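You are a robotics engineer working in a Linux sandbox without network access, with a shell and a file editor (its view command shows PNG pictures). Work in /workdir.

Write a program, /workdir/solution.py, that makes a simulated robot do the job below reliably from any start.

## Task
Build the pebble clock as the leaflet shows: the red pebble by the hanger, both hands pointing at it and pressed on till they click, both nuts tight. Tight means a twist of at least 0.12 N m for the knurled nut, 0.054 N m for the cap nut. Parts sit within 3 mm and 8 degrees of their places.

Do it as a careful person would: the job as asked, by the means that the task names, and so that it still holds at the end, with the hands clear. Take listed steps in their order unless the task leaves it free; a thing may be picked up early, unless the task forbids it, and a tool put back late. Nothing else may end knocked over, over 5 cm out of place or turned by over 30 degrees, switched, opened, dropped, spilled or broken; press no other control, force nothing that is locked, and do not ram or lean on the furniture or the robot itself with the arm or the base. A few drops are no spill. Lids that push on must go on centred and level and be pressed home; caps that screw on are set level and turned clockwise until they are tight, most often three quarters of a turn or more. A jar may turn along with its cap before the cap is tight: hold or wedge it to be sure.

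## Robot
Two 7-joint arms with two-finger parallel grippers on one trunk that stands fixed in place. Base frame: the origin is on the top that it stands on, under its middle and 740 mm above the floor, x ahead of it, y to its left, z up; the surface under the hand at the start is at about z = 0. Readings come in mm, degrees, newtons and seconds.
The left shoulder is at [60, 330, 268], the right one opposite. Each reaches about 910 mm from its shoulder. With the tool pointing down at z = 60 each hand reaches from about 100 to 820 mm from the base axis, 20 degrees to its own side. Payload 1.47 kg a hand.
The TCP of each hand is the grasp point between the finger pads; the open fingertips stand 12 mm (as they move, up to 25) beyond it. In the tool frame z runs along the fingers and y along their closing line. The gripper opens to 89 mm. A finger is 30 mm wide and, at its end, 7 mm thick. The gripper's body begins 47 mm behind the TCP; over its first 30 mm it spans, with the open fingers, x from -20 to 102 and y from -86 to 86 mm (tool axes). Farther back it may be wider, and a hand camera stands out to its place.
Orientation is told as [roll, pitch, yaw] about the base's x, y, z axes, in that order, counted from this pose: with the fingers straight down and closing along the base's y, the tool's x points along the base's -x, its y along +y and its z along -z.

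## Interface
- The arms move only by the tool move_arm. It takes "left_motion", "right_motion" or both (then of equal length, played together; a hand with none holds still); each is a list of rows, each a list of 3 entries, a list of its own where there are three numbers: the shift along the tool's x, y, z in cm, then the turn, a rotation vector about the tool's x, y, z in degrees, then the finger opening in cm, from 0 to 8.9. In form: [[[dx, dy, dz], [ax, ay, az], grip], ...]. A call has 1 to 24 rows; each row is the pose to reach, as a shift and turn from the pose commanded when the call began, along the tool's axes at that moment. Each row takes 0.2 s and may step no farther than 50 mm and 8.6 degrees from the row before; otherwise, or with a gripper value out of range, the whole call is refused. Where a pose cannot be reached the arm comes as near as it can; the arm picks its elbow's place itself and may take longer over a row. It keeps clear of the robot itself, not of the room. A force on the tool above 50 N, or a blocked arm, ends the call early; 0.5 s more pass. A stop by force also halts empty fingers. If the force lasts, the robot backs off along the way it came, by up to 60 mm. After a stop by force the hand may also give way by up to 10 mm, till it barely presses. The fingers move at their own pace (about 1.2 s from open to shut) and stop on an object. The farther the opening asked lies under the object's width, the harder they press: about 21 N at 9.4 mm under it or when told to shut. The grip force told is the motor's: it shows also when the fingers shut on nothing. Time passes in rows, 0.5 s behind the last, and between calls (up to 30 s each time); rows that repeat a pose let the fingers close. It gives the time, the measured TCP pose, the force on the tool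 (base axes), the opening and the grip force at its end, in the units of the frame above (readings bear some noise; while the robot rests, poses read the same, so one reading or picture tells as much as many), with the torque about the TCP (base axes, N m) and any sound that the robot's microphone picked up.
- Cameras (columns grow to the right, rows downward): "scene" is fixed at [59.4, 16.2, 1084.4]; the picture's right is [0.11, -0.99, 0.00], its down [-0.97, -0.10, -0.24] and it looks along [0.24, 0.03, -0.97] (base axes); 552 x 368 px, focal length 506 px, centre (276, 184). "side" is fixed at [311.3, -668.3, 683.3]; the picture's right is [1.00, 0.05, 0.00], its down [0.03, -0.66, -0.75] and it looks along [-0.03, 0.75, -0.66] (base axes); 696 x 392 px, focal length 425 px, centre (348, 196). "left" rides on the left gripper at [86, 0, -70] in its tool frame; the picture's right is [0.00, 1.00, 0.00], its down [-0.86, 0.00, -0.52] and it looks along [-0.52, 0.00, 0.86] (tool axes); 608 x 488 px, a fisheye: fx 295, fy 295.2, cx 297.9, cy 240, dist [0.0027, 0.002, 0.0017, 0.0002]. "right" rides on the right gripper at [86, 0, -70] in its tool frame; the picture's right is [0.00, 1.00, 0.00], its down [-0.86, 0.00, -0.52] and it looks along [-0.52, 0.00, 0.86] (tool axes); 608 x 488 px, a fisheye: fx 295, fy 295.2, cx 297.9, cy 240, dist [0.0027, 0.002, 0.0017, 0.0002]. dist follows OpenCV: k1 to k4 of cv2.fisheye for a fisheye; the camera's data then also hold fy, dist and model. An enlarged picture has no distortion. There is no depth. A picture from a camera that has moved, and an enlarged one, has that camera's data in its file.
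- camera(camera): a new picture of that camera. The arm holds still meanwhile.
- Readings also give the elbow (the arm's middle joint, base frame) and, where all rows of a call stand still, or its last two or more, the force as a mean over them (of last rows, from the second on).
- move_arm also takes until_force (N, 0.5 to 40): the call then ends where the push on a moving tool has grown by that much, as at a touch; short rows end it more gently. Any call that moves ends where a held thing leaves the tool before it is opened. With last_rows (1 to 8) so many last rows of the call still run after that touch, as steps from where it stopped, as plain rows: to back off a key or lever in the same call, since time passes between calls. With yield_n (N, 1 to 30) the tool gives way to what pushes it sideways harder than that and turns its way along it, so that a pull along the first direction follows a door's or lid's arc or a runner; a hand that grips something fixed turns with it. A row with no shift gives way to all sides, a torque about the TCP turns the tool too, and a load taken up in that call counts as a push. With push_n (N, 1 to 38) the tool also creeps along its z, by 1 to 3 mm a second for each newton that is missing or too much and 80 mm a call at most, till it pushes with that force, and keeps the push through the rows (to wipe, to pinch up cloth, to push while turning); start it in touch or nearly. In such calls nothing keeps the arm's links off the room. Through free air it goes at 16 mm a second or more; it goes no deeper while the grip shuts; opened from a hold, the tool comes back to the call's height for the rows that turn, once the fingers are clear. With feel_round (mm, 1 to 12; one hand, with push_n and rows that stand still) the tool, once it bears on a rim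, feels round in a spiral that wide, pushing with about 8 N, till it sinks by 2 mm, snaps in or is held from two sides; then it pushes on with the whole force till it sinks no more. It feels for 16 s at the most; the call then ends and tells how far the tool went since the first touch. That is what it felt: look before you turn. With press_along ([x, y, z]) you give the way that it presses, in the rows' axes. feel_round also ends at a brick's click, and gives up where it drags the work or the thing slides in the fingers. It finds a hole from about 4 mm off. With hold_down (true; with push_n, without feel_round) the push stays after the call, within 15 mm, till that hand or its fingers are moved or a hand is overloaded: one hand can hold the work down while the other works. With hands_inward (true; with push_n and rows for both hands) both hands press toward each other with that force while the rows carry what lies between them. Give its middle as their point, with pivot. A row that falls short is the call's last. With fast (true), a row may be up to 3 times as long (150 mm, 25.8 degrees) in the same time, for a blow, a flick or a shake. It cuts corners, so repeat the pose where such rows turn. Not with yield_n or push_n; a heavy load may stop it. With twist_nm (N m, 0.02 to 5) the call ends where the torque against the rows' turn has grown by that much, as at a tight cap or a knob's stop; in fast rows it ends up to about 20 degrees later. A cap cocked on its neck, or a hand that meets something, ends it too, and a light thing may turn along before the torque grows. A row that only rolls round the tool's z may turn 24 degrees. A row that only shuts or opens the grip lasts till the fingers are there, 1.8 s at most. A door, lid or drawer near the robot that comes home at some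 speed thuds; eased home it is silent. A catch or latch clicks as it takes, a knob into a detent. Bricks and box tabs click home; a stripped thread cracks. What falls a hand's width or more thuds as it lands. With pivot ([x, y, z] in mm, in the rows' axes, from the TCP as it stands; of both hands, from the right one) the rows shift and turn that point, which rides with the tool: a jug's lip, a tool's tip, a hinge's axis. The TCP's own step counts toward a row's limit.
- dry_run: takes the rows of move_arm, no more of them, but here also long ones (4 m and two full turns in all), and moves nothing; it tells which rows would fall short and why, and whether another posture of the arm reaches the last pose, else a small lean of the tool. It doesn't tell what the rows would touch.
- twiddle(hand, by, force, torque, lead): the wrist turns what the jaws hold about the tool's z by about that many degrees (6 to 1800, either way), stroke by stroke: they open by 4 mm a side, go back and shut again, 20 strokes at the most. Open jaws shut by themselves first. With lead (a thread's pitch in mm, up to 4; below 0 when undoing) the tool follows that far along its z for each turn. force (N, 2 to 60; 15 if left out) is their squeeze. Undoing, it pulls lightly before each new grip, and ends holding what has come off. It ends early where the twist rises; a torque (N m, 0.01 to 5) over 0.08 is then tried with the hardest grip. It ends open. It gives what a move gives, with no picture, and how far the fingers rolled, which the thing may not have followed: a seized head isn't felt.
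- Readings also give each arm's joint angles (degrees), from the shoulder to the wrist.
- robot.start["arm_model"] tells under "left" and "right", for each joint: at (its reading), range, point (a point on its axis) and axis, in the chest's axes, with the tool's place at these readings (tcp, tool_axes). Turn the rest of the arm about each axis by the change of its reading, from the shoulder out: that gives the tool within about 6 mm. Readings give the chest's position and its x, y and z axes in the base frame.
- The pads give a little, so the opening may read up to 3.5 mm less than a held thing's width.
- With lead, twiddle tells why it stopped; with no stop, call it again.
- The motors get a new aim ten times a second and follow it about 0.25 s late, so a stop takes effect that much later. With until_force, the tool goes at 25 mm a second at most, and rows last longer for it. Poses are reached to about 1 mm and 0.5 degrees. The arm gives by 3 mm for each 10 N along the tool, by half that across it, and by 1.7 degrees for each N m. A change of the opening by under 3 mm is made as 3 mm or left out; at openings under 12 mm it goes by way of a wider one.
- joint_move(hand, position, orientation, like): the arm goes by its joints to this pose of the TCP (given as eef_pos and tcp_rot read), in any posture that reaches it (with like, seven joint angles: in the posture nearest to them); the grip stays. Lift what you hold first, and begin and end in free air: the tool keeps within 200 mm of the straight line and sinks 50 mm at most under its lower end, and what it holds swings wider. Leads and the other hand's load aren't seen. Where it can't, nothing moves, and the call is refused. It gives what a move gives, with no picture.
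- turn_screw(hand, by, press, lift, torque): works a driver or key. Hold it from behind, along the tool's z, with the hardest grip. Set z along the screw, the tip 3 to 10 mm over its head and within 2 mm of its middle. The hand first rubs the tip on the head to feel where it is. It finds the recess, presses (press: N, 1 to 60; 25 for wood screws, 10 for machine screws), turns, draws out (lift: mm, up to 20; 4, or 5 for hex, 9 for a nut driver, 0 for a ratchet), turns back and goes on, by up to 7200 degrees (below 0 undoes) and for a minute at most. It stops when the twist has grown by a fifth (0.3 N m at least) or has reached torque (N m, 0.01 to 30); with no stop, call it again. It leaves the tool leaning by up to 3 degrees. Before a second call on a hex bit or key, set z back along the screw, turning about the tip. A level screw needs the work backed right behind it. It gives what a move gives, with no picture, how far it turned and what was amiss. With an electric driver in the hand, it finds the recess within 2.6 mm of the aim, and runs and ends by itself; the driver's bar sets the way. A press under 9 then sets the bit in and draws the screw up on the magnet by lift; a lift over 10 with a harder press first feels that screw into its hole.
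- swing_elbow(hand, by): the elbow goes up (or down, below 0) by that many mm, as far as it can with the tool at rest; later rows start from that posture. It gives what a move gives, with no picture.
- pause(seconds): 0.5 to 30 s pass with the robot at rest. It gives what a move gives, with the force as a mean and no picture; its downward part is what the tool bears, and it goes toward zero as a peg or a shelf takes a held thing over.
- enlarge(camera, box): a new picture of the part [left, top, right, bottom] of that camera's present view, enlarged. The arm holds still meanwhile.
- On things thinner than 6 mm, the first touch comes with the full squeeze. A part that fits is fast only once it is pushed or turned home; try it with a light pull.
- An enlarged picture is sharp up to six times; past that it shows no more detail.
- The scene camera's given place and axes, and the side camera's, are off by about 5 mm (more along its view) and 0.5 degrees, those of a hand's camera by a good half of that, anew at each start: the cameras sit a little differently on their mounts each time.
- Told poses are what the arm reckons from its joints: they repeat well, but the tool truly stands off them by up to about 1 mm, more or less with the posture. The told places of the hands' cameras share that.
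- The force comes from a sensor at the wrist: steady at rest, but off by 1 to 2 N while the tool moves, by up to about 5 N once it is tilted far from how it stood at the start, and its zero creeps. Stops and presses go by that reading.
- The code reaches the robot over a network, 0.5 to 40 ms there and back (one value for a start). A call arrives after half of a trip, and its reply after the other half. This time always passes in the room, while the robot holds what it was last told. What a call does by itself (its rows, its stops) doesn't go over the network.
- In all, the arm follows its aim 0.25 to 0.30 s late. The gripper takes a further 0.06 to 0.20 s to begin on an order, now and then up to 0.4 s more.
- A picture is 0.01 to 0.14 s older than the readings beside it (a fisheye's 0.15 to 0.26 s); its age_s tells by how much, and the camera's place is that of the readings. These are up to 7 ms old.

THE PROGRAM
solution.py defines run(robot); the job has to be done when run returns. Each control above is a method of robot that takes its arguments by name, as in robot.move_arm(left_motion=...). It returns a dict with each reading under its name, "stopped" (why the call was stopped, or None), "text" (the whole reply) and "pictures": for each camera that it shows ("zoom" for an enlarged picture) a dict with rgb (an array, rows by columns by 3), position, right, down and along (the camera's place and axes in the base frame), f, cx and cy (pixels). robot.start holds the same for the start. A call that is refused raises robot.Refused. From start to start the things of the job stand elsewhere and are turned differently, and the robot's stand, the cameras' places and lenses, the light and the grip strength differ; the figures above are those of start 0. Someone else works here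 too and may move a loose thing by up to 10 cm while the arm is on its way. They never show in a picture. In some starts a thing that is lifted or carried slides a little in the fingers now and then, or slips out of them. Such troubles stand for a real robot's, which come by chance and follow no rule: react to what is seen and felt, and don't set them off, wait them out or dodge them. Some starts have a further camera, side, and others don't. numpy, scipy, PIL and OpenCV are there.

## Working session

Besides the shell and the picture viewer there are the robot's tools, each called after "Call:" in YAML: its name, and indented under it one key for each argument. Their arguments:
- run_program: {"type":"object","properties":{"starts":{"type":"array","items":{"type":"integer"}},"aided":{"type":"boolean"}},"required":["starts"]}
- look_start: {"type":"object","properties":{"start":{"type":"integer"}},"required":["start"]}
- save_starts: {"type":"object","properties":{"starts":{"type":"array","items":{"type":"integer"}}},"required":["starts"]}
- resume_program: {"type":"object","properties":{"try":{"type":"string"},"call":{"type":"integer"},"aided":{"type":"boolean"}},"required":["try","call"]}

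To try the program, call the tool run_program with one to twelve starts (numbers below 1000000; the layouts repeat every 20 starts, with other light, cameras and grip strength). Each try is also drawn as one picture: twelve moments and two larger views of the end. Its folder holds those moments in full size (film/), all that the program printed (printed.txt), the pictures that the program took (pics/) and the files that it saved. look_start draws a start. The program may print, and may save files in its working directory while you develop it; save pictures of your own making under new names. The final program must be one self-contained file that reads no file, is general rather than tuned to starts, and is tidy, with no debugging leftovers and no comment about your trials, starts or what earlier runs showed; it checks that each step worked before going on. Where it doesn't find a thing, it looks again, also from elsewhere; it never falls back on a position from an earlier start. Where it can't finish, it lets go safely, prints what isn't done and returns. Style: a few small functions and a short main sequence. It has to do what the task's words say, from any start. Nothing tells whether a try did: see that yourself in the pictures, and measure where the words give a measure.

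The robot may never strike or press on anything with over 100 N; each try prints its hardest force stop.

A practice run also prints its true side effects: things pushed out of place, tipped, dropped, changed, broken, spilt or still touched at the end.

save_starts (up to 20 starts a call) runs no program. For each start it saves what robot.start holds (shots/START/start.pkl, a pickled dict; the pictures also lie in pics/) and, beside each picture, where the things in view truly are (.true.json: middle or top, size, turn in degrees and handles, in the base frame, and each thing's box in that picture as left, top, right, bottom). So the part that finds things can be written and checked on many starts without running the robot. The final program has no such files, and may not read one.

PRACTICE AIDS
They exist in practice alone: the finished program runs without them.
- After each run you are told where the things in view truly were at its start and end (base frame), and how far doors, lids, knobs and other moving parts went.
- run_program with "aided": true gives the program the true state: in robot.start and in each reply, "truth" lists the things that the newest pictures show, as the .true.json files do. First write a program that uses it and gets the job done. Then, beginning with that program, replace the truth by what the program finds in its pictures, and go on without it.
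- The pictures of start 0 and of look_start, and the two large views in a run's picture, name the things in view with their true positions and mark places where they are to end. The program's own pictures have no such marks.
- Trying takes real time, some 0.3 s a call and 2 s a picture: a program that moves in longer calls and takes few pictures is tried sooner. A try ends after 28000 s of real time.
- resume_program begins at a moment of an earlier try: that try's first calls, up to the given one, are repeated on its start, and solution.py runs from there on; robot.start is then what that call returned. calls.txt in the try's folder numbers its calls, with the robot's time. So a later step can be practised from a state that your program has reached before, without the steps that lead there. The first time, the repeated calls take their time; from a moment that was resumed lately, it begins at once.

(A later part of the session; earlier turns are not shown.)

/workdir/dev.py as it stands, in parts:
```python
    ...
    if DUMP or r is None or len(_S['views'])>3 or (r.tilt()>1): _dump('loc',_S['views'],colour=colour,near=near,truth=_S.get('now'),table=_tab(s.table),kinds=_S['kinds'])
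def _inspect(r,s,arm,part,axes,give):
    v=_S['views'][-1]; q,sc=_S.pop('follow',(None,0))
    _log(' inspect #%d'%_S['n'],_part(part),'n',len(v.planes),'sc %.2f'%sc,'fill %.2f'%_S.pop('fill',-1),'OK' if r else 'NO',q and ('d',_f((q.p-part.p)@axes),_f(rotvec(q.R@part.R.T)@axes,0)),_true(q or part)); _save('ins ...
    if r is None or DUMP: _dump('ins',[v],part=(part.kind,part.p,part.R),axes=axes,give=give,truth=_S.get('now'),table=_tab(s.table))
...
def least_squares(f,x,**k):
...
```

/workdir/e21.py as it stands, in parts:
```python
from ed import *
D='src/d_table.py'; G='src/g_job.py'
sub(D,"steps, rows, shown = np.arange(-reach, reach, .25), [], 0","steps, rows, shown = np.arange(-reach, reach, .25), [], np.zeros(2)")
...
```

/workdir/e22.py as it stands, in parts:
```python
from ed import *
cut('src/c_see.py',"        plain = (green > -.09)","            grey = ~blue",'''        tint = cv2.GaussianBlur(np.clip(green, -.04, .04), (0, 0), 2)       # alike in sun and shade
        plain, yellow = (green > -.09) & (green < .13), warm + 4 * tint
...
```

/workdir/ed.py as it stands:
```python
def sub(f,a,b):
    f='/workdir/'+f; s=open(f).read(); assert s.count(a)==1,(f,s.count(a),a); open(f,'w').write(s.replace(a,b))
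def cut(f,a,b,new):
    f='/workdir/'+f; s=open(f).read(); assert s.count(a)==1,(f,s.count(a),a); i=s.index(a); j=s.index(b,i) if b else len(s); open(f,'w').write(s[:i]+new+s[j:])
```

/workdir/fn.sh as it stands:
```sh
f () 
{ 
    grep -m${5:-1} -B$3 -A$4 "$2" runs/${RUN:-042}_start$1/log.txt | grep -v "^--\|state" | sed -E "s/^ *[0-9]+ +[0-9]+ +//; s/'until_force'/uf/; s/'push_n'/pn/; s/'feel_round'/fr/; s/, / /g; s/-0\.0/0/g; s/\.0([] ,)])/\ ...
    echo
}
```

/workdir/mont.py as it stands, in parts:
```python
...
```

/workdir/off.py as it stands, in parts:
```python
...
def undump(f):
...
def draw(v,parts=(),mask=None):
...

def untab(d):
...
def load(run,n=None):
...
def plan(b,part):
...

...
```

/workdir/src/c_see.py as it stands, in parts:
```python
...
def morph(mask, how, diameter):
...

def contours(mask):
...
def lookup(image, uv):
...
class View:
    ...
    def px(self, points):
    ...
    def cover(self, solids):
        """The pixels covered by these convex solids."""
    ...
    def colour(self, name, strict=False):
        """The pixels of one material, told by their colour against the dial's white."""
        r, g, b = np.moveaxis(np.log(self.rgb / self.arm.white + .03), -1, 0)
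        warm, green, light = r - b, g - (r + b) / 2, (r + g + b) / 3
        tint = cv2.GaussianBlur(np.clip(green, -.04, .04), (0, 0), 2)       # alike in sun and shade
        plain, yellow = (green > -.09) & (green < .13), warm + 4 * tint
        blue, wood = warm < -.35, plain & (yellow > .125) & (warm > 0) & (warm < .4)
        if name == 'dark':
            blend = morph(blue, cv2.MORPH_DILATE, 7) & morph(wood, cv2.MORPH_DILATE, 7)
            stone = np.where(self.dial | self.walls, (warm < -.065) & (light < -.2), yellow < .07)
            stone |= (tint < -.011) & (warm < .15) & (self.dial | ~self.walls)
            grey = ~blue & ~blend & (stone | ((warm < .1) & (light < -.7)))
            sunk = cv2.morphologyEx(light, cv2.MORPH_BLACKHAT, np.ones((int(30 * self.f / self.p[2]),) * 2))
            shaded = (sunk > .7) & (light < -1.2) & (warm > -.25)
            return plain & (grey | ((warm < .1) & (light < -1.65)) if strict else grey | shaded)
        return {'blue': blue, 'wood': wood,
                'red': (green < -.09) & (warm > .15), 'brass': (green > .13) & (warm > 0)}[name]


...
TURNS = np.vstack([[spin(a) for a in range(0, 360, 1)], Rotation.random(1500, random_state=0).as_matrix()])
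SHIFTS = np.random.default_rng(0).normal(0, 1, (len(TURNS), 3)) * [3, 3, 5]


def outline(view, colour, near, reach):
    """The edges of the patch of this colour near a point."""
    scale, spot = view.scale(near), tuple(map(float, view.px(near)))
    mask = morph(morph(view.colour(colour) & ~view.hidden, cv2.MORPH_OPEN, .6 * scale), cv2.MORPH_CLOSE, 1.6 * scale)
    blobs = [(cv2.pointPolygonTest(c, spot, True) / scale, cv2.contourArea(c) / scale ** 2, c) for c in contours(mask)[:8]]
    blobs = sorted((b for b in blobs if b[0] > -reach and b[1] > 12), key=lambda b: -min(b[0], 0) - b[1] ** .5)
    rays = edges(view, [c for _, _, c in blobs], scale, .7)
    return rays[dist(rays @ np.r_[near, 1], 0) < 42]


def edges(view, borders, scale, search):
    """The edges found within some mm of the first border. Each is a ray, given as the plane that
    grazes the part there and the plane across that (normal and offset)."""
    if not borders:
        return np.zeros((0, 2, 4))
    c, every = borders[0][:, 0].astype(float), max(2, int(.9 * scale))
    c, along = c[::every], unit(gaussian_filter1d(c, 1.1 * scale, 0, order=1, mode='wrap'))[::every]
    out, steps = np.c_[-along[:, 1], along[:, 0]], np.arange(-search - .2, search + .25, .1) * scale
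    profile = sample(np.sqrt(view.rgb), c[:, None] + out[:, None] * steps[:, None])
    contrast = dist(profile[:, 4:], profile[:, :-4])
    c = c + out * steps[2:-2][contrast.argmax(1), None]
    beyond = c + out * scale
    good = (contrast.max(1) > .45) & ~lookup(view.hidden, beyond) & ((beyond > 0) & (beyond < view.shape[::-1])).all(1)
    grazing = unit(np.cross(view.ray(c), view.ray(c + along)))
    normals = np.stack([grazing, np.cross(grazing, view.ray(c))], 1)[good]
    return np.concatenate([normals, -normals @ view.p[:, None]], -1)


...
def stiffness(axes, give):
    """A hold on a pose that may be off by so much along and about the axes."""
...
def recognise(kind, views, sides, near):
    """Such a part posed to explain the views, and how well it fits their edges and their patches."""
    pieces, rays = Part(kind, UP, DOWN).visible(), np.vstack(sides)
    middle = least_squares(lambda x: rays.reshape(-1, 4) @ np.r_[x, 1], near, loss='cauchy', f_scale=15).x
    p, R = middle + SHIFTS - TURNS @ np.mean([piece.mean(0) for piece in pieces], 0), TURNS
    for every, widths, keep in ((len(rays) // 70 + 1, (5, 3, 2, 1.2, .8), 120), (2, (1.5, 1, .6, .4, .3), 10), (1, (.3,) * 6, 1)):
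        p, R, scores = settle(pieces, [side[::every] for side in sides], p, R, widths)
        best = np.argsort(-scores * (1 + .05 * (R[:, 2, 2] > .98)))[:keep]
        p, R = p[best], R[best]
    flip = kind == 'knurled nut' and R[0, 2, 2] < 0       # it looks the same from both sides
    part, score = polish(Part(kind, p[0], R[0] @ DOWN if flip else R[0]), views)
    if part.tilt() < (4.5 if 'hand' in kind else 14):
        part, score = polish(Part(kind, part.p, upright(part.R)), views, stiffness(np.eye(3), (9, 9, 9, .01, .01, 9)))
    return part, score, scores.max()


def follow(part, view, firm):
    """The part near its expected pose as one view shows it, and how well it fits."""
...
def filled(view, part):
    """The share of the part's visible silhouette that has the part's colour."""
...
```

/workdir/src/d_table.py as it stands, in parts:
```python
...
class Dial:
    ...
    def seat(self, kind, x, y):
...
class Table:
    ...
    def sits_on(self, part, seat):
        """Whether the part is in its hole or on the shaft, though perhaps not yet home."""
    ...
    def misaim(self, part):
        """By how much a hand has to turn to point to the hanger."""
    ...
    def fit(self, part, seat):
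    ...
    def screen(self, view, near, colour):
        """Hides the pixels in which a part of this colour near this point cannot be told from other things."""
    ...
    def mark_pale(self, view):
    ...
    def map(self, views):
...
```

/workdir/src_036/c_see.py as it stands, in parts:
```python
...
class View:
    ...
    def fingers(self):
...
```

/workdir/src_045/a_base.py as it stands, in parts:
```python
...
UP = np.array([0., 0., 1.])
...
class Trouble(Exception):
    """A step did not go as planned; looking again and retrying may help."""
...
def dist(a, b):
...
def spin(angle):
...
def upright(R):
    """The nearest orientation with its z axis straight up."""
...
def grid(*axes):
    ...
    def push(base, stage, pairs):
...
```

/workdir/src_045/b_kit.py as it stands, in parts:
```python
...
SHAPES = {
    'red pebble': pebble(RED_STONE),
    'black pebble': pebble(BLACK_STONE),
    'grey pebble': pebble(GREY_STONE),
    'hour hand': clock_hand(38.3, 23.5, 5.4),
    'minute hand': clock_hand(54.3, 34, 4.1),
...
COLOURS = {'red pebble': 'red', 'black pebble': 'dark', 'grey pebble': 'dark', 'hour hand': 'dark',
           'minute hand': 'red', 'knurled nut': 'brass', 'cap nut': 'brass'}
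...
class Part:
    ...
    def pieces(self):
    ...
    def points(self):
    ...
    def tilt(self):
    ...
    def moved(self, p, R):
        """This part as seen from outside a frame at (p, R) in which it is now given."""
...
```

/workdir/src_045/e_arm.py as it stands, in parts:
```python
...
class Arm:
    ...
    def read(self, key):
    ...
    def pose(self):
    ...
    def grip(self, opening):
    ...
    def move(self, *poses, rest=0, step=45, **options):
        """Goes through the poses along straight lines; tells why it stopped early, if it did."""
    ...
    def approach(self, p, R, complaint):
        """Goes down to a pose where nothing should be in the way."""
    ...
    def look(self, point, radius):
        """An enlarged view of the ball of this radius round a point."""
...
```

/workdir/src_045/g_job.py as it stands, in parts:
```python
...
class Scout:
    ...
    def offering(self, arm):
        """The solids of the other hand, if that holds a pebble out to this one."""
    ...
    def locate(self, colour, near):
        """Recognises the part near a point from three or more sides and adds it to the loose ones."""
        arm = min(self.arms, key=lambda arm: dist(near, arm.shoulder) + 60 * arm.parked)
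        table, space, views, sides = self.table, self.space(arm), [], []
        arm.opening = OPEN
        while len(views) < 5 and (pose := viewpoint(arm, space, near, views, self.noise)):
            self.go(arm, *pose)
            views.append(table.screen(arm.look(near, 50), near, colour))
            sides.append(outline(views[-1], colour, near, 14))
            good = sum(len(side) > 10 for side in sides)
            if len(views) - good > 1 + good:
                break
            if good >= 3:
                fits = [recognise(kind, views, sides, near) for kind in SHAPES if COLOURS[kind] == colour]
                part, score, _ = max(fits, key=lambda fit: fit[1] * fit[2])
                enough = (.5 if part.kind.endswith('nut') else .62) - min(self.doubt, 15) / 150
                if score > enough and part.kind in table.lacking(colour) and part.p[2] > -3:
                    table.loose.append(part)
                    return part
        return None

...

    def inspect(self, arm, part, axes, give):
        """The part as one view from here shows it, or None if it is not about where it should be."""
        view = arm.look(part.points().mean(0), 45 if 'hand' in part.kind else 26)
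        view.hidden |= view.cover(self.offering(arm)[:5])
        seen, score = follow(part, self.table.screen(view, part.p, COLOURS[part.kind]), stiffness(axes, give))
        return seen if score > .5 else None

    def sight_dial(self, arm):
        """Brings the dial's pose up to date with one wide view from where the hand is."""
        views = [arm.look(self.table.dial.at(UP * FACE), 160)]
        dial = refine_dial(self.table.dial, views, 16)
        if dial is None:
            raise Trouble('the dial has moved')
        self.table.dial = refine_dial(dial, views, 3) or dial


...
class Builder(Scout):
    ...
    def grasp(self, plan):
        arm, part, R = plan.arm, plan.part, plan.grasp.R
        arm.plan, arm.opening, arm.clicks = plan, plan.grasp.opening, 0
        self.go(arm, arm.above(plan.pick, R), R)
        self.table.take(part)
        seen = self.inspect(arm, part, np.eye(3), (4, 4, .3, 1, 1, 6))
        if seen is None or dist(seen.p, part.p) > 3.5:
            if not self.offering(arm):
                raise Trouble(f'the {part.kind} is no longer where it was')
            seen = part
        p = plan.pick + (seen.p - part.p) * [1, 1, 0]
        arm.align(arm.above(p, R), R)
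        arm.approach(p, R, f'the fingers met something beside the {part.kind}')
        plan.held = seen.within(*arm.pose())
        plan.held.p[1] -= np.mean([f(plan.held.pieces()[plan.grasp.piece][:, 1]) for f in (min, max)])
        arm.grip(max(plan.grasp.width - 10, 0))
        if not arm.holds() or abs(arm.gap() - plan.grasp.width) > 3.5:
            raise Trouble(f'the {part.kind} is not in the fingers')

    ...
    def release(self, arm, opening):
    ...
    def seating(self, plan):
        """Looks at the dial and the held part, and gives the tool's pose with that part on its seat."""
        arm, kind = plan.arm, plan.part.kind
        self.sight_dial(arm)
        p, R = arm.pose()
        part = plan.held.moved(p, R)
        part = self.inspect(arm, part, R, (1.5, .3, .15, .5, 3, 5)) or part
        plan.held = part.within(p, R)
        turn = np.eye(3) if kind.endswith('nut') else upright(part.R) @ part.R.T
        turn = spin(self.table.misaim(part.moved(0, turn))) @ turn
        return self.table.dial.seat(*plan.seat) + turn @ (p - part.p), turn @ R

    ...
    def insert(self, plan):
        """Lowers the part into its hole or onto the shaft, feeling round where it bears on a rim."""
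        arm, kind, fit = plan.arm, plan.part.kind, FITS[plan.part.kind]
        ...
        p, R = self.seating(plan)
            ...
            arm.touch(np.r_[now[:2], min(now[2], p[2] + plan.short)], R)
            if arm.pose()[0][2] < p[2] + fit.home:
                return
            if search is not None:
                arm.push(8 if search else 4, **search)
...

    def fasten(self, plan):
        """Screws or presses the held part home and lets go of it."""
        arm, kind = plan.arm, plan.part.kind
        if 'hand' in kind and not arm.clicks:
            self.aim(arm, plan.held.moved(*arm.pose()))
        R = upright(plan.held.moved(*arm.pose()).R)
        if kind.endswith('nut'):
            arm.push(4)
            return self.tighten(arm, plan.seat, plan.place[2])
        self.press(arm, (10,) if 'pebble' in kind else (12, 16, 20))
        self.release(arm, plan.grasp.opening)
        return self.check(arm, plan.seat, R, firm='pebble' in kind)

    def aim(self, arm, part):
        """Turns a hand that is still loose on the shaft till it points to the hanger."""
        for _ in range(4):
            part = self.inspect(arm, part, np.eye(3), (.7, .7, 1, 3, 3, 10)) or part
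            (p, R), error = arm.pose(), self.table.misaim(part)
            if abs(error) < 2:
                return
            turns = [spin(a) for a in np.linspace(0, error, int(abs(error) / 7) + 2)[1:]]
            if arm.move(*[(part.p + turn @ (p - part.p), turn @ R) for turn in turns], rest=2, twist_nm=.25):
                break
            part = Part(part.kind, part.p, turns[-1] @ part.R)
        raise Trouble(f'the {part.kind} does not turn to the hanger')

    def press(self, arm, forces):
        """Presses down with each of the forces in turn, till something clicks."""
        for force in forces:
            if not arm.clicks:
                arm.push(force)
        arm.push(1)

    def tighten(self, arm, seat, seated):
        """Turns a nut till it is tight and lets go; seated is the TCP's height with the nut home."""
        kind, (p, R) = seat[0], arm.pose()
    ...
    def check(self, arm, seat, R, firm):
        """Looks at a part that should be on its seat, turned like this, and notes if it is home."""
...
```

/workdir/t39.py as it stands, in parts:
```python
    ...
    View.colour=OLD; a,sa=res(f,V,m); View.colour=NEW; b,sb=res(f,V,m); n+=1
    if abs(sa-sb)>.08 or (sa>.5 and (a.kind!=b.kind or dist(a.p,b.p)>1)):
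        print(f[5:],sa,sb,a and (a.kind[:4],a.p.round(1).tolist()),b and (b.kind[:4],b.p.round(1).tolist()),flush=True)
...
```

```bash
cd /workdir && cat > e26.py <<'EOF'
from ed import *
F='src/g_job.py'
cut(F,'    def inspect(self','    def sight_dial','''    def inspect(self, arm, part, axes, give, enough=.5, if_hidden=None):
        """The part as one view from here shows it, or None if it is not about where it should be."""
        view = arm.look(part.points().mean(0), 45 if 'hand' in part.kind else 26)
        view.hidden |= view.cover(self.offering(arm)[:5])
        seen, score = follow(part, self.table.screen(view, part.p, COLOURS[part.kind]), stiffness(axes, give))
        if score > enough:
            return seen
        return if_hidden if view.hidden[view.cover(part.pieces())].mean() > .5 else None

''')
sub(F,"seen = self.inspect(arm, part, np.eye(3), (4, 4, .3, 1, 1, 6))","seen = self.inspect(arm, part, np.eye(3), (4, 4, .3, 1, 1, 6), if_hidden=part)")
sub(F,'''        part = self.inspect(arm, part, R, (1.5, .3, .15, .5, 3, 5)) or part
''','''        twist, enough = (.3, .7) if 'hand' in kind else (5, .5)     # the pads hold a hub by its flats
        part = self.inspect(arm, part, R, (1.5, .3, .15, .5, 3, twist), enough) or part
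''')
sub(F,'''            if arm.pose()[0][2] < p[2] + fit.home:
                return
''','''            if dist(arm.pose()[0][:2], p[:2]) > 7:
                break
            if arm.pose()[0][2] < p[2] + fit.home:
                return
''')
cut(F,'    def fasten(self','    def press(self','''    def fasten(self, plan):
        """Screws or presses the held part home and lets go of it."""
        arm, kind = plan.arm, plan.part.kind
        if kind.endswith('nut'):
            arm.push(4)
            return self.tighten(arm, plan.seat, plan.place[2])
        R = upright(plan.held.moved(*arm.pose()).R) if 'pebble' in kind else self.table.dial.R
        if 'pebble' in kind or not arm.clicks and self.aim(plan):
            self.press(arm, (10,) if 'pebble' in kind else (12, 16, 20))
        self.release(arm, plan.grasp.opening)
        return self.check(arm, plan.seat, R, firm='pebble' in kind)

    def aim(self, plan):
        """Turns a hand that is still loose on the shaft to the hanger, letting go for each look at it.

        Tells whether it is well aimed and back in the fingers."""
        arm, dial, shut = plan.arm, self.table.dial, plan.arm.opening
        part, aimed = plan.held.moved(*arm.pose()), Part(plan.part.kind, dial.seat(*plan.seat) + UP, dial.R)
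        for _ in range(3):
            (p, R), error = arm.pose(), self.table.misaim(part)
            turns = [spin(a) for a in np.linspace(0, error, int(abs(error) / 7) + 2)[1:]]
            if arm.move(*[(part.p + turn @ (p - part.p), turn @ R) for turn in turns], rest=2, twist_nm=.25):
                raise Trouble(f'the {part.kind} does not turn to the hanger')
            p, R = arm.pose()
            self.release(arm, plan.grasp.opening)
            part = self.inspect(arm, aimed, np.eye(3), (.7, .7, 3, 2, 2, 15))
            if part is None or not self.table.sits_on(part, plan.seat):
                break
            arm.approach(p, R, f'the fingers met something beside the {part.kind}')
            arm.grip(shut)
            if abs(self.table.misaim(part)) < 2.5:
                return True
        return False

''')
sub('dev.py','def _inspect(r,s,arm,part,axes,give):','def _inspect(r,s,arm,part,axes,give,*a,**k):')
EOF
python3 e26.py; ./mk.sh dev; . ./fn.sh;  RUN=045 W=175 f 42 'slipped' 9 0 2;  RUN=045 W=175 f 42 'hour hand is no longer' 2 0 2; grep -c "PLAN" runs/045_start42/log.txt
```

```text
1739 solution.py
PLAN hour h [555.3 -281.6 7.7] t91 h134 r yaw -227 lean 0 roll 1 off 0 depth 0.3 w 9 hold 0.3 -> None [539 -386 31] yaw -227 tip 39 t51 short 3.2 cost [inf 39.1] 1.5s
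#1023 r 3 {} [463.2 -257.3 118] [0 -20 70] F [0.7 -0.9 0.6] g17.6/0 [z6 t90 y-46] head pan tilt: [-0.4 65.7]
inspect #1026 hour h [555.3 -281.6 7.7] t91 h134 n 114 sc 0.86 fill 0.94 OK ('d' [0.2 -0.1 -0.1] [0 -1 0]) | true d[-0.1 -0.6 0.1] t90 y-46.0
#1027 r 3 {} [557 -280.9 98.6] [1 0 134] F [0.7 -0.6 0] g17.6/0 [z6 t90 y-46] head pan tilt: [-0.4 65.7]
#1028 r 3 {} [557 -279.8 99.9] [2 0 134] F [1 -0.8 -0.2] g17.6/0 [z6 t90 y-46] head pan tilt: [-0.4 65.7]
#1029 r 3 {} [557 -279.9 100] [1 0 134] F [0.9 -0.8 -0.2] g17.6/0 [z6 t90 y-46] head pan tilt: [-0.4 65.7]
#1030 r 3 {uf: 4} [555.6 -281 31.5] [1 0 133] F [0.6 -1 0.3] g17.6/0 [z6 t90 y-46] head pan tilt: [-0.4 65.7]
#1031 r 1 {} [555.7 -281 31.6] [1 0 133] F [0.8 -1 0.3] g9.2/28 [z6 t92 y-72] head pan tilt: [-0.4 65.7]
#1032 r 3 {uf: 6} [557.5 -280.2 105.4] [1 0 133] F [0.6 -1 -0.2] g8.8/28 [z80 t92 y-68] head pan tilt: [-0.4 65.7]
Looking again: the part slipped out of the fingers
#1076 r 3 {} [521.1 -351.4 98.8] [0 0 -84] F [0.7 -0.7 0.3] g24.0/0 [z5 t0 y74] head pan tilt: [-0.4 65.7]
#1077 r 3 {} [520.3 -351.4 98.7] [0 0 -84] F [0.8 -0.5 0.4] g24.0/0 [z5 t0 y74] head pan tilt: [-0.4 65.7]
#1078 r 3 {} [521.5 -352.2 98.8] [0 0 -83] F [0.5 -0.8 0] g24.0/0 [z5 t0 y74] head pan tilt: [-0.4 65.7]
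#1079 r 3 {} [520.3 -351.3 98.6] [0 0 -84] F [0.7 -0.9 0.3] g24.0/0 [z5 t0 y74] head pan tilt: [-0.4 65.7]
#1080 r 3 {uf: 4} [520.9 -352 28.6] [0 0 -84] F [0.8 -1.1 0] g24.0/0 [z5 t0 y74] head pan tilt: [-0.4 65.7]
#1081 r 1 {} [520.9 -352 28.6] [0 0 -84] F [0.7 -1.1 0.4] g14.0/26 [z5 t0 y74] head pan tilt: [-0.4 65.7]
#1082 r 3 {uf: 6} [520.6 -351.7 103] [0 0 -84] F [0.9 -0.9 0.3] g14.0/26 [z79 t0 y74] head pan tilt: [-0.4 65.7]
route r [521 -352 103] [221 37 103] [[415 -306 120] [266 -111 120]]
#1083 r 6 {} [415.7 -306.1 119.7] [0 0 -84] F [0.5 -0.9 0.4] g14.0/27 [z96 t0 y74] head pan tilt: [-0.4 65.7]
Looking again: the part slipped out of the fingers

#1146 r 4 {} [363.6 -192.3 100.9] [0 -10 72] F [0.8 -0.8 0] g23.6/0 [z25 t0 y4] head pan tilt: [-0.4 65.7]
inspect #1147 hour h [362 -196.7 24.8] t0 h94 n 87 sc 0.00 fill 0.70 NO ('d' [-0.1 0.4 -0.1] [0 0 0]) | true d[-0.1 0 -0.3] t0 y4.0
Looking again: the hour hand is no longer where it was
#1186 r 3 {} [333.8 -231.4 100.6] [0 0 60] F [0.7 -0.8 0.3] g24.0/0 [z25 t0 y4] head pan tilt: [-0.4 65.7]
inspect #1189 hour h [362 -196.6 25] t0 h94 n 90 sc 0.00 fill 0.72 NO ('d' [0.1 0.3 -0.1] [-1 0 0]) | true d[0.1 0 -0.2] t0 y4.0
Looking again: the hour hand is no longer where it was

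37
```

```bash
cd /workdir && cat > t45.py <<'EOF'
from off import *
T=[]
for f in sys.argv[1:]:
    V,m=undump(f); v=V[0]; t=untab(m['table']); t.wall_heights=load(f.split('/')[1]).table.wall_heights; t.mark_pale(v); v.hidden=v.hid
    q,s=follow(Part(*m['part']),v,stiffness(m['axes'],m['give'])); print(s,filled(v,q))
    im=draw(v,[q],v.colour(COLOURS[q.kind])); T.append(cv2.resize(im,(500,500)))
    r,g,b=np.moveaxis(np.log(v.rgb/v.arm.white+.03),-1,0); ins=v.cover(q.pieces())&~v.colour(COLOURS[q.kind])
    print([np.percentile(x[ins],[10,50,90]).round(2) for x in (r-b,g-(r+b)/2,(r+g+b)/3)])
cv2.imwrite('/tmp/m.png',np.hstack(T))
EOF
python3 t45.py runs/045_start42/{1147,1189}_ins.pk runs/045_start46/0684_ins.pk; grep -h "fill 0\.[5-7]" runs/04[245]*/log.txt | grep -v "sc 0.00 fill 0.[0-5]" | awk '{print $5,$6,$15,$17}' | tr '\n' ';'
```

```text
0.0 0.7025697102241663
[array([-0.6 , -0.53, -0.43]), array([0.01, 0.04, 0.07]), array([-2.29, -1.85, -1.07])]
0.0 0.7167086259440837
[array([-0.61, -0.54, -0.42]), array([0.01, 0.04, 0.07]), array([-2.18, -1.78, -0.96])]
0.0 0.7016932270916335
[array([0.03, 0.69, 1.11]), array([-0.  ,  0.17,  0.35]), array([-1.3 , -0.84, -0.32])]
hour h 0.84 0.73;knurle [239.8, fill NO;hour h 0.82 0.73;hour h 0.00 0.71;grey p 0.46 0.76;hour h 0.59 0.78;grey p 0.86 0.75;grey p 0.55 0.75;grey p 0.00 0.60;grey p 0.00 0.65;hour h 0.57 0.73;hour h 0.00 0.70;hour h 0.00 0.72;hour h 0.00 0.70;red pe 0.53 0.73;hour h 0.79 0.74;
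```

View /tmp/m.png

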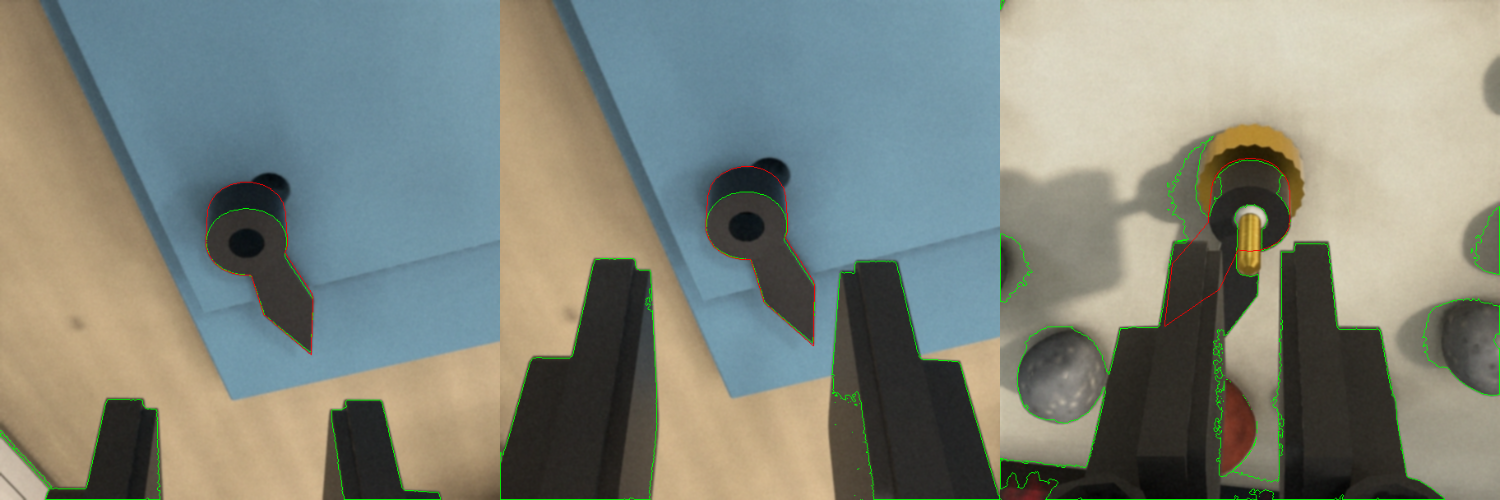

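```bash
cd /workdir && rm -rf src_045; cp -r src src_045 && cat > e27.py <<'EOF'
from ed import *
sub('src/c_see.py',"shaded = (sunk > .7) & (light < -1.2) & (warm > -.25)","shaded = (sunk > .7) & (light < np.where(warm > -.25, -1.2, -1.7))")
EOF
python3 e27.py; sed -i 's/abs(sa-sb)>.08/abs(sa-sb)>.05/' t39.py
export OMP_NUM_THREADS=1 OPENBLAS_NUM_THREADS=1; (timeout 570 python3 t39.py 0 > /tmp/a0.txt 2>&1 &  timeout 570 python3 t39.py 1 > /tmp/a1.txt 2>&1; wait); sort /tmp/a0.txt /tmp/a1.txt
```

```text
042_start1/0209_loc.pk 0.0 0.79 ('blac', [221.5, -101.0, 4.5]) ('hour', [220.0, -120.3, 12.8])
042_start1/0481_loc.pk 0.0 0.81 ('blac', [232.8, -111.6, 9.1]) ('hour', [218.6, -125.3, 12.7])
042_start5/1335_loc.pk 0.0 0.54 ('blac', [349.4, 489.4, 40.0]) ('blac', [339.3, 494.6, 36.2])
044_start29/0574_ins.pk 0.0 0.79 ('hour', [237.0, -138.3, 13.9]) ('hour', [237.0, -138.3, 13.9])
044_start39/0337_loc.pk 0.48 0.0 ('hour', [453.0, 584.9, 5.4]) ('blac', [425.1, 568.0, 17.7])
045_start42/1147_ins.pk 0.0 0.8 ('hour', [361.9, -196.4, 24.8]) ('hour', [361.9, -196.3, 24.8])
045_start42/1189_ins.pk 0.0 0.79 ('hour', [362.1, -196.4, 24.9]) ('hour', [362.2, -196.3, 24.9])
045_start47/0183_loc.pk 0.52 0.51 ('blac', [408.2, 507.0, 4.6]) ('blac', [406.7, 507.7, 4.2])
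045_start51/0784_loc.pk 0.73 0.52 ('hour', [254.5, -126.9, 7.4]) ('grey', [252.5, -126.9, 4.4])
163
163
```

```bash
cd /workdir && sed -i 's#- min(self.doubt, 15) / 150#- min(self.doubt, 10) / 250#' src/g_job.py && cat > t46.py <<'EOF'
from off import *
T=[]
for f in sys.argv[1:]:
    V,m=undump(f); t=untab(m['table']); t.wall_heights=load(f.split('/')[1]).table.wall_heights
    for v in V: t.mark_pale(v); v.hidden=v.hid
    sides=[outline(v,m['colour'],m['near'],14) for v in V]
    fits=[recognise(k,V,sides,m['near']) for k in SHAPES if COLOURS[k]==m['colour']]; print([(q.kind,round(float(a),2),round(float(b),2),q.p.round(),round(q.tilt())) for q,a,b in fits],[len(s) for s in sides])
    q=max(fits,key=lambda f:f[1]*f[2])[0]
    I=[]
    for v in V:
        im=draw(v,[q],v.colour(m['colour'])&~v.hidden); im[v.hidden]=im[v.hidden]*.75+(40,0,0); I.append(cv2.resize(im,(300,300),interpolation=cv2.INTER_AREA))
    T.append(np.hstack(I+[I[0]*0]*(5-len(I))))
cv2.imwrite('/tmp/m.png',np.vstack(T))
EOF
python3 t46.py runs/045_start51/0784_loc.pk runs/042_start1/0209_loc.pk runs/044_start32/0197_loc.pk runs/044_start36/0207_loc.pk
```

```text
[('black pebble', 0.0, 0.09, array([ 253., -133.,    7.]), 22), ('grey pebble', 0.52, 0.12, array([ 253., -127.,    4.]), 119), ('hour hand', 0.0, 0.23, array([ 263., -125.,   16.]), 126)] [172, 279, 130, 194]
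[('black pebble', 0.0, 0.12, array([223., -97.,  10.]), 32), ('grey pebble', 0.0, 0.16, array([224., -97.,   9.]), 48), ('hour hand', 0.79, 0.62, array([ 220., -120.,   13.]), 0)] [122, 143, 163, 101, 106]
[('black pebble', 0.0, 0.13, array([ 248., -122.,    7.]), 49), ('grey pebble', 0.52, 0.14, array([ 249., -121.,    2.]), 146), ('hour hand', 0.54, 0.26, array([ 231., -110.,   -0.]), 134)] [224, 109, 130, 136, 117]
[('black pebble', 0.48, 0.09, array([ 509., -140.,   12.]), 115), ('grey pebble', 0.46, 0.09, array([ 509., -141.,   13.]), 117), ('hour hand', 0.46, 0.16, array([ 503., -121.,   20.]), 155)] [220, 151, 400, 232, 353]
```

View /tmp/m.png

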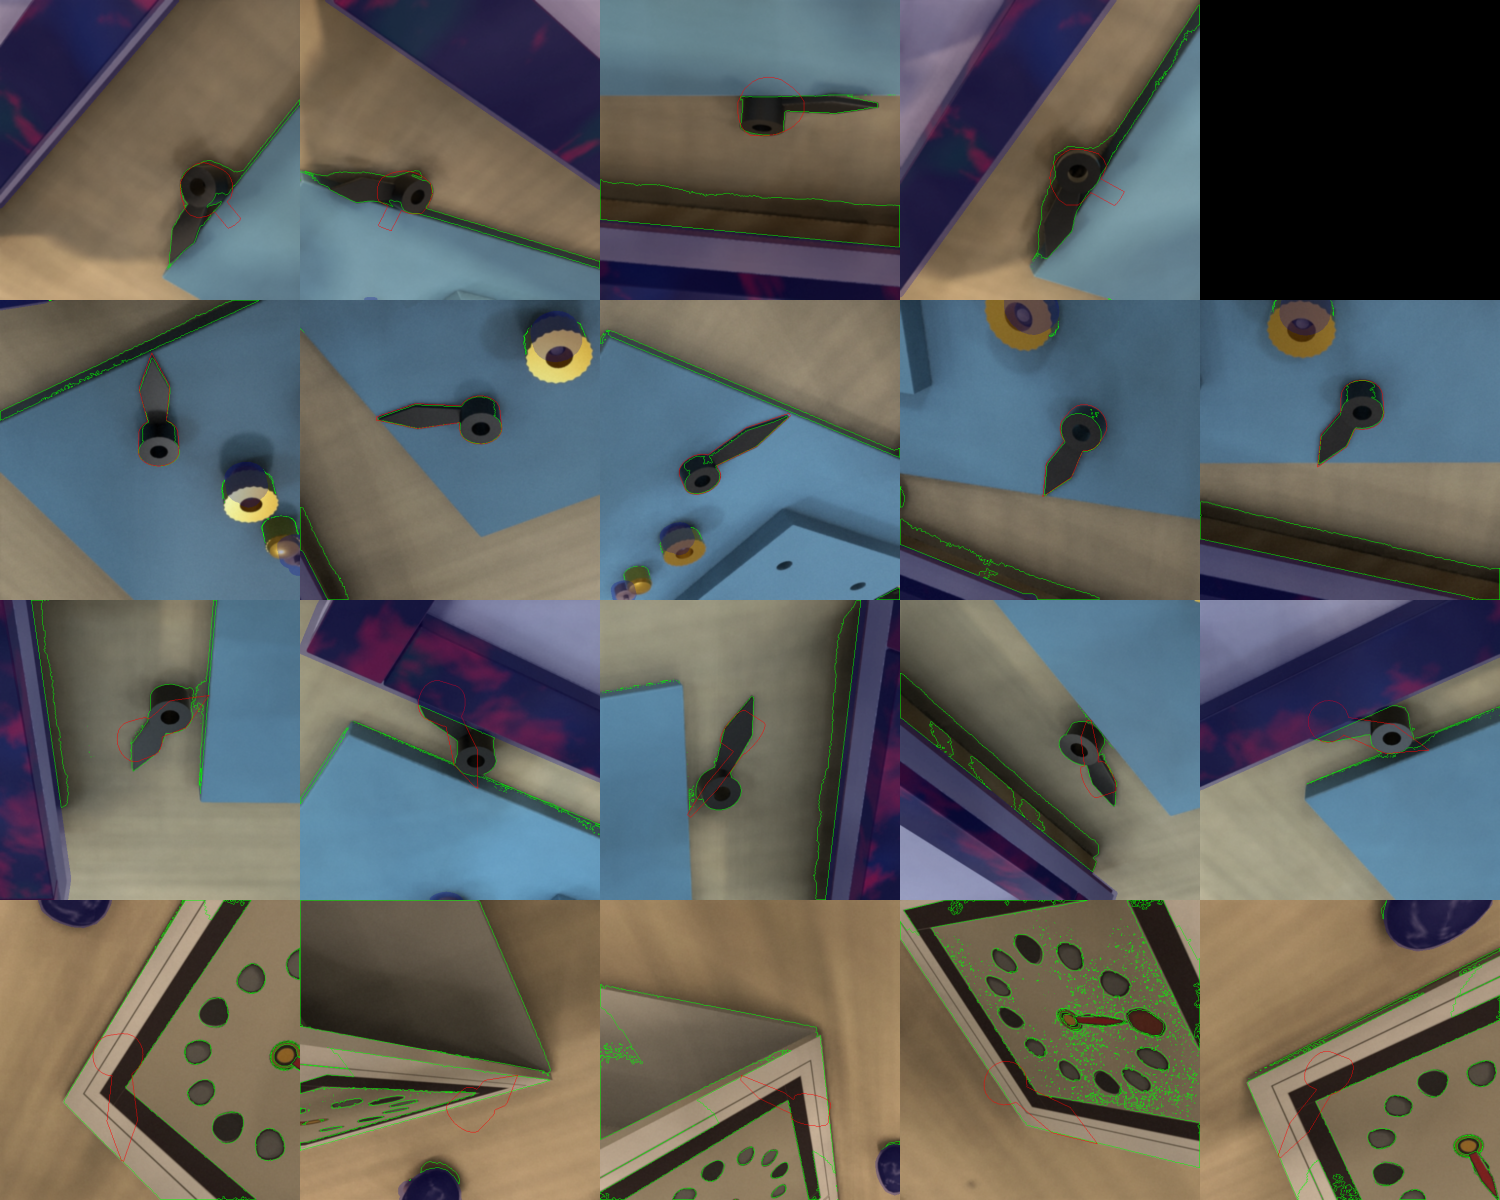

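```bash
cd /workdir && rm -rf src_045; cp -r src src_045 && cat > e28.py <<'EOF'
from ed import *
F='src/c_see.py'
cut(F,'def outline(view','def edges(view','''def patch(view, colour, near, reach):
    """The border of the patch of this colour near a point, in a list that is empty if there is none."""
    scale, spot = view.scale(near), tuple(map(float, view.px(near)))
    mask = morph(morph(view.colour(colour) & ~view.hidden, cv2.MORPH_OPEN, .6 * scale), cv2.MORPH_CLOSE, 1.6 * scale)
    blobs = [(cv2.pointPolygonTest(c, spot, True) / scale, cv2.contourArea(c) / scale ** 2, c) for c in contours(mask)[:8]]
    blobs = sorted((b for b in blobs if b[0] > -reach and b[1] > 12), key=lambda b: -min(b[0], 0) - b[1] ** .5)
    return [c for _, _, c in blobs[:1]]


def outline(view, colour, near, reach):
    rays = edges(view, patch(view, colour, near, reach), view.scale(near), .7)
    return rays[dist(rays @ np.r_[near, 1], 0) < 42]


def thickest(views, colour, near):
    """The point that lies deepest within the patches of all views: a stone's or a hub's middle."""
    points = near + grid(*[np.arange(-size, size + 1, 1.5) for size in (27, 27, 15)])
    depths = -dist(points, near) / 20
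    for view in views:
        mask = cv2.drawContours(np.zeros(view.shape, np.uint8), patch(view, colour, near, 14), -1, 1, -1)
        depths += lookup(cv2.distanceTransform(mask, cv2.DIST_L2, 5), view.px(points)) / view.scale(near)
    return points[depths.argmax()]


''')
cut(F,"    middle = least_squares(lambda x: rays","    for every, widths",'''    p, R = near + SHIFTS, TURNS
''')
sub(F,"* [3, 3, 5]","* [2, 2, 3]")
sub('src/g_job.py',"                fits = [recognise(kind, views, sides, near) for","                middle = thickest(views, colour, near)\n                fits = [recognise(kind, views, sides, middle) for")
EOF
python3 e28.py; cat > t47.py <<'EOF'
from off import *
import sys
ns={}; exec(''.join(open(f).read() for f in sorted(glob.glob('/workdir/src_045/[a-g]_*.py'))),ns)
F=[f for r in ('039','042','044','045') for d in sorted(glob.glob(f'runs/{r}_start*')) for f in sorted(glob.glob(d+'/*_loc.pk'))[:22]]
W={}; n=0
def best(fits): q,s,_=max(fits,key=lambda f:f[1]*f[2]); return q,round(float(s),2)
for f in F[int(sys.argv[1])::2]:
    V,m=undump(f); run=f.split('/')[1]
    if len(V)<3 or 'table' not in m: continue
    T=[t for t in m['truth'] or [] if dist(t['centre'][:2],m['near'][:2])<22 and 'dial' not in t['name']]
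    if not T and m['colour']!='brass' and hash(f)%4: continue
    t=untab(m['table'])
    if run not in W: W[run]=load(run).table.wall_heights
    t.wall_heights=W[run]; c=m['colour']
    for v in V: t.mark_pale(v); v.hidden=v.hid
    sides=[outline(v,c,m['near'],14) for v in V]
    if sum(len(s)>10 for s in sides)<3: continue
    K=[k for k in SHAPES if COLOURS[k]==c]; mid=thickest(V,c,m['near']); n+=1
    a,sa=best([ns['recognise'](k,V,sides,m['near']) for k in K]); b,sb=best([recognise(k,V,sides,mid) for k in K])
    if max(sa,sb)>.55 and (abs(sa-sb)>.05 or a.kind!=b.kind or dist(a.p,b.p)>1):
        print(f[6:-7],T and T[0]['name'][:6],sa,sb,a.kind[:4],b.kind[:4],a.p.round(),b.p.round(),mid.round(),flush=True)
print(n)
EOF
export OMP_NUM_THREADS=1 OPENBLAS_NUM_THREADS=1; (python3 t47.py 0 > /tmp/a0.txt 2>&1 &  python3 t47.py 1 > /tmp/a1.txt 2>&1; wait); sort /tmp/a0.txt /tmp/a1.txt
```

```text
39_start0/0426 [] 0.62 0.53 grey grey [203. 131.  36.] [199.  96.  39.] [206.  89.  36.]
42_start2/0869 hour h 0.68 0.63 hour hour [ 553. -221.    7.] [ 553. -221.    7.] [ 554. -221.    8.]
42_start5/0822 knurle 0.82 0.0 hour blac [312.  53.  50.] [333.  60.  48.] [334.  55.  44.]
42_start5/0950 hour h 0.86 0.0 hour blac [311.  54.  50.] [335.  48.  48.] [335.  55.  44.]
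42_start5/0988 knurle 0.82 0.0 hour blac [312.  53.  49.] [335.  48.  43.] [332.  55.  44.]
42_start5/1121 knurle 0.84 0.0 hour blac [312.  53.  50.] [335.  61.  46.] [334.  55.  44.]
42_start5/1159 knurle 0.8 0.0 hour blac [312.  53.  50.] [334.  48.  43.] [334.  55.  44.]
42_start5/1345 hour h 0.89 0.0 hour blac [311.  53.  49.] [334.  62.  44.] [336.  55.  43.]
42_start5/1436 hour h 0.84 0.0 hour blac [312.  53.  49.] [331.  53.  55.] [333.  55.  44.]
42_start5/1548 hour h 0.86 0.0 hour blac [311.  53.  49.] [335.  62.  44.] [336.  54.  44.]
44_start32/0197 hour h 0.54 0.77 hour hour [ 231. -110.   -0.] [ 252. -121.    5.] [ 251. -121.    6.]
45_start51/0784 [] 0.52 0.72 grey hour [ 253. -127.    4.] [ 255. -127.    7.] [ 254. -126.    7.]
45_start59/0689 knurle 0.76 0.0 hour blac [314. 136.  42.] [313. 113.  50.] [306. 115.  49.]
66
74
```

```bash
cd /workdir && cat > e29.py <<'EOF'
from ed import *
F='src/c_see.py'
sub(F,"""    p, R = near + SHIFTS, TURNS
""","""    middle = least_squares(lambda x: rays.reshape(-1, 4) @ np.r_[x, 1], near, loss='cauchy', f_scale=15).x
    origins = middle - TURNS @ np.mean([piece.mean(0) for piece in pieces], 0)
    p, R = np.vstack([origins + SHIFTS, near + SHIFTS / 2]), np.vstack([TURNS, TURNS])
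""")
sub(F,"* [2, 2, 3]","* [3, 3, 5]")
sub(F,"(5, 3, 2, 1.2, .8), 120)","(5, 3, 2, 1.2, .8), 160)")
EOF
python3 e29.py; export OMP_NUM_THREADS=1 OPENBLAS_NUM_THREADS=1; time (python3 t47.py 0 > /tmp/a0.txt 2>&1 &  python3 t47.py 1 > /tmp/a1.txt 2>&1; wait); sort /tmp/a0.txt /tmp/a1.txt
```

```text
42_start2/0869 hour h 0.68 0.62 hour hour [ 553. -221.    7.] [ 553. -221.    7.] [ 554. -221.    8.]
44_start32/0197 hour h 0.54 0.77 hour hour [ 231. -110.   -0.] [ 252. -121.    5.] [ 251. -121.    6.]
73
76
real	6m3.265s
user	10m36.997s
sys	0m50.626s
```

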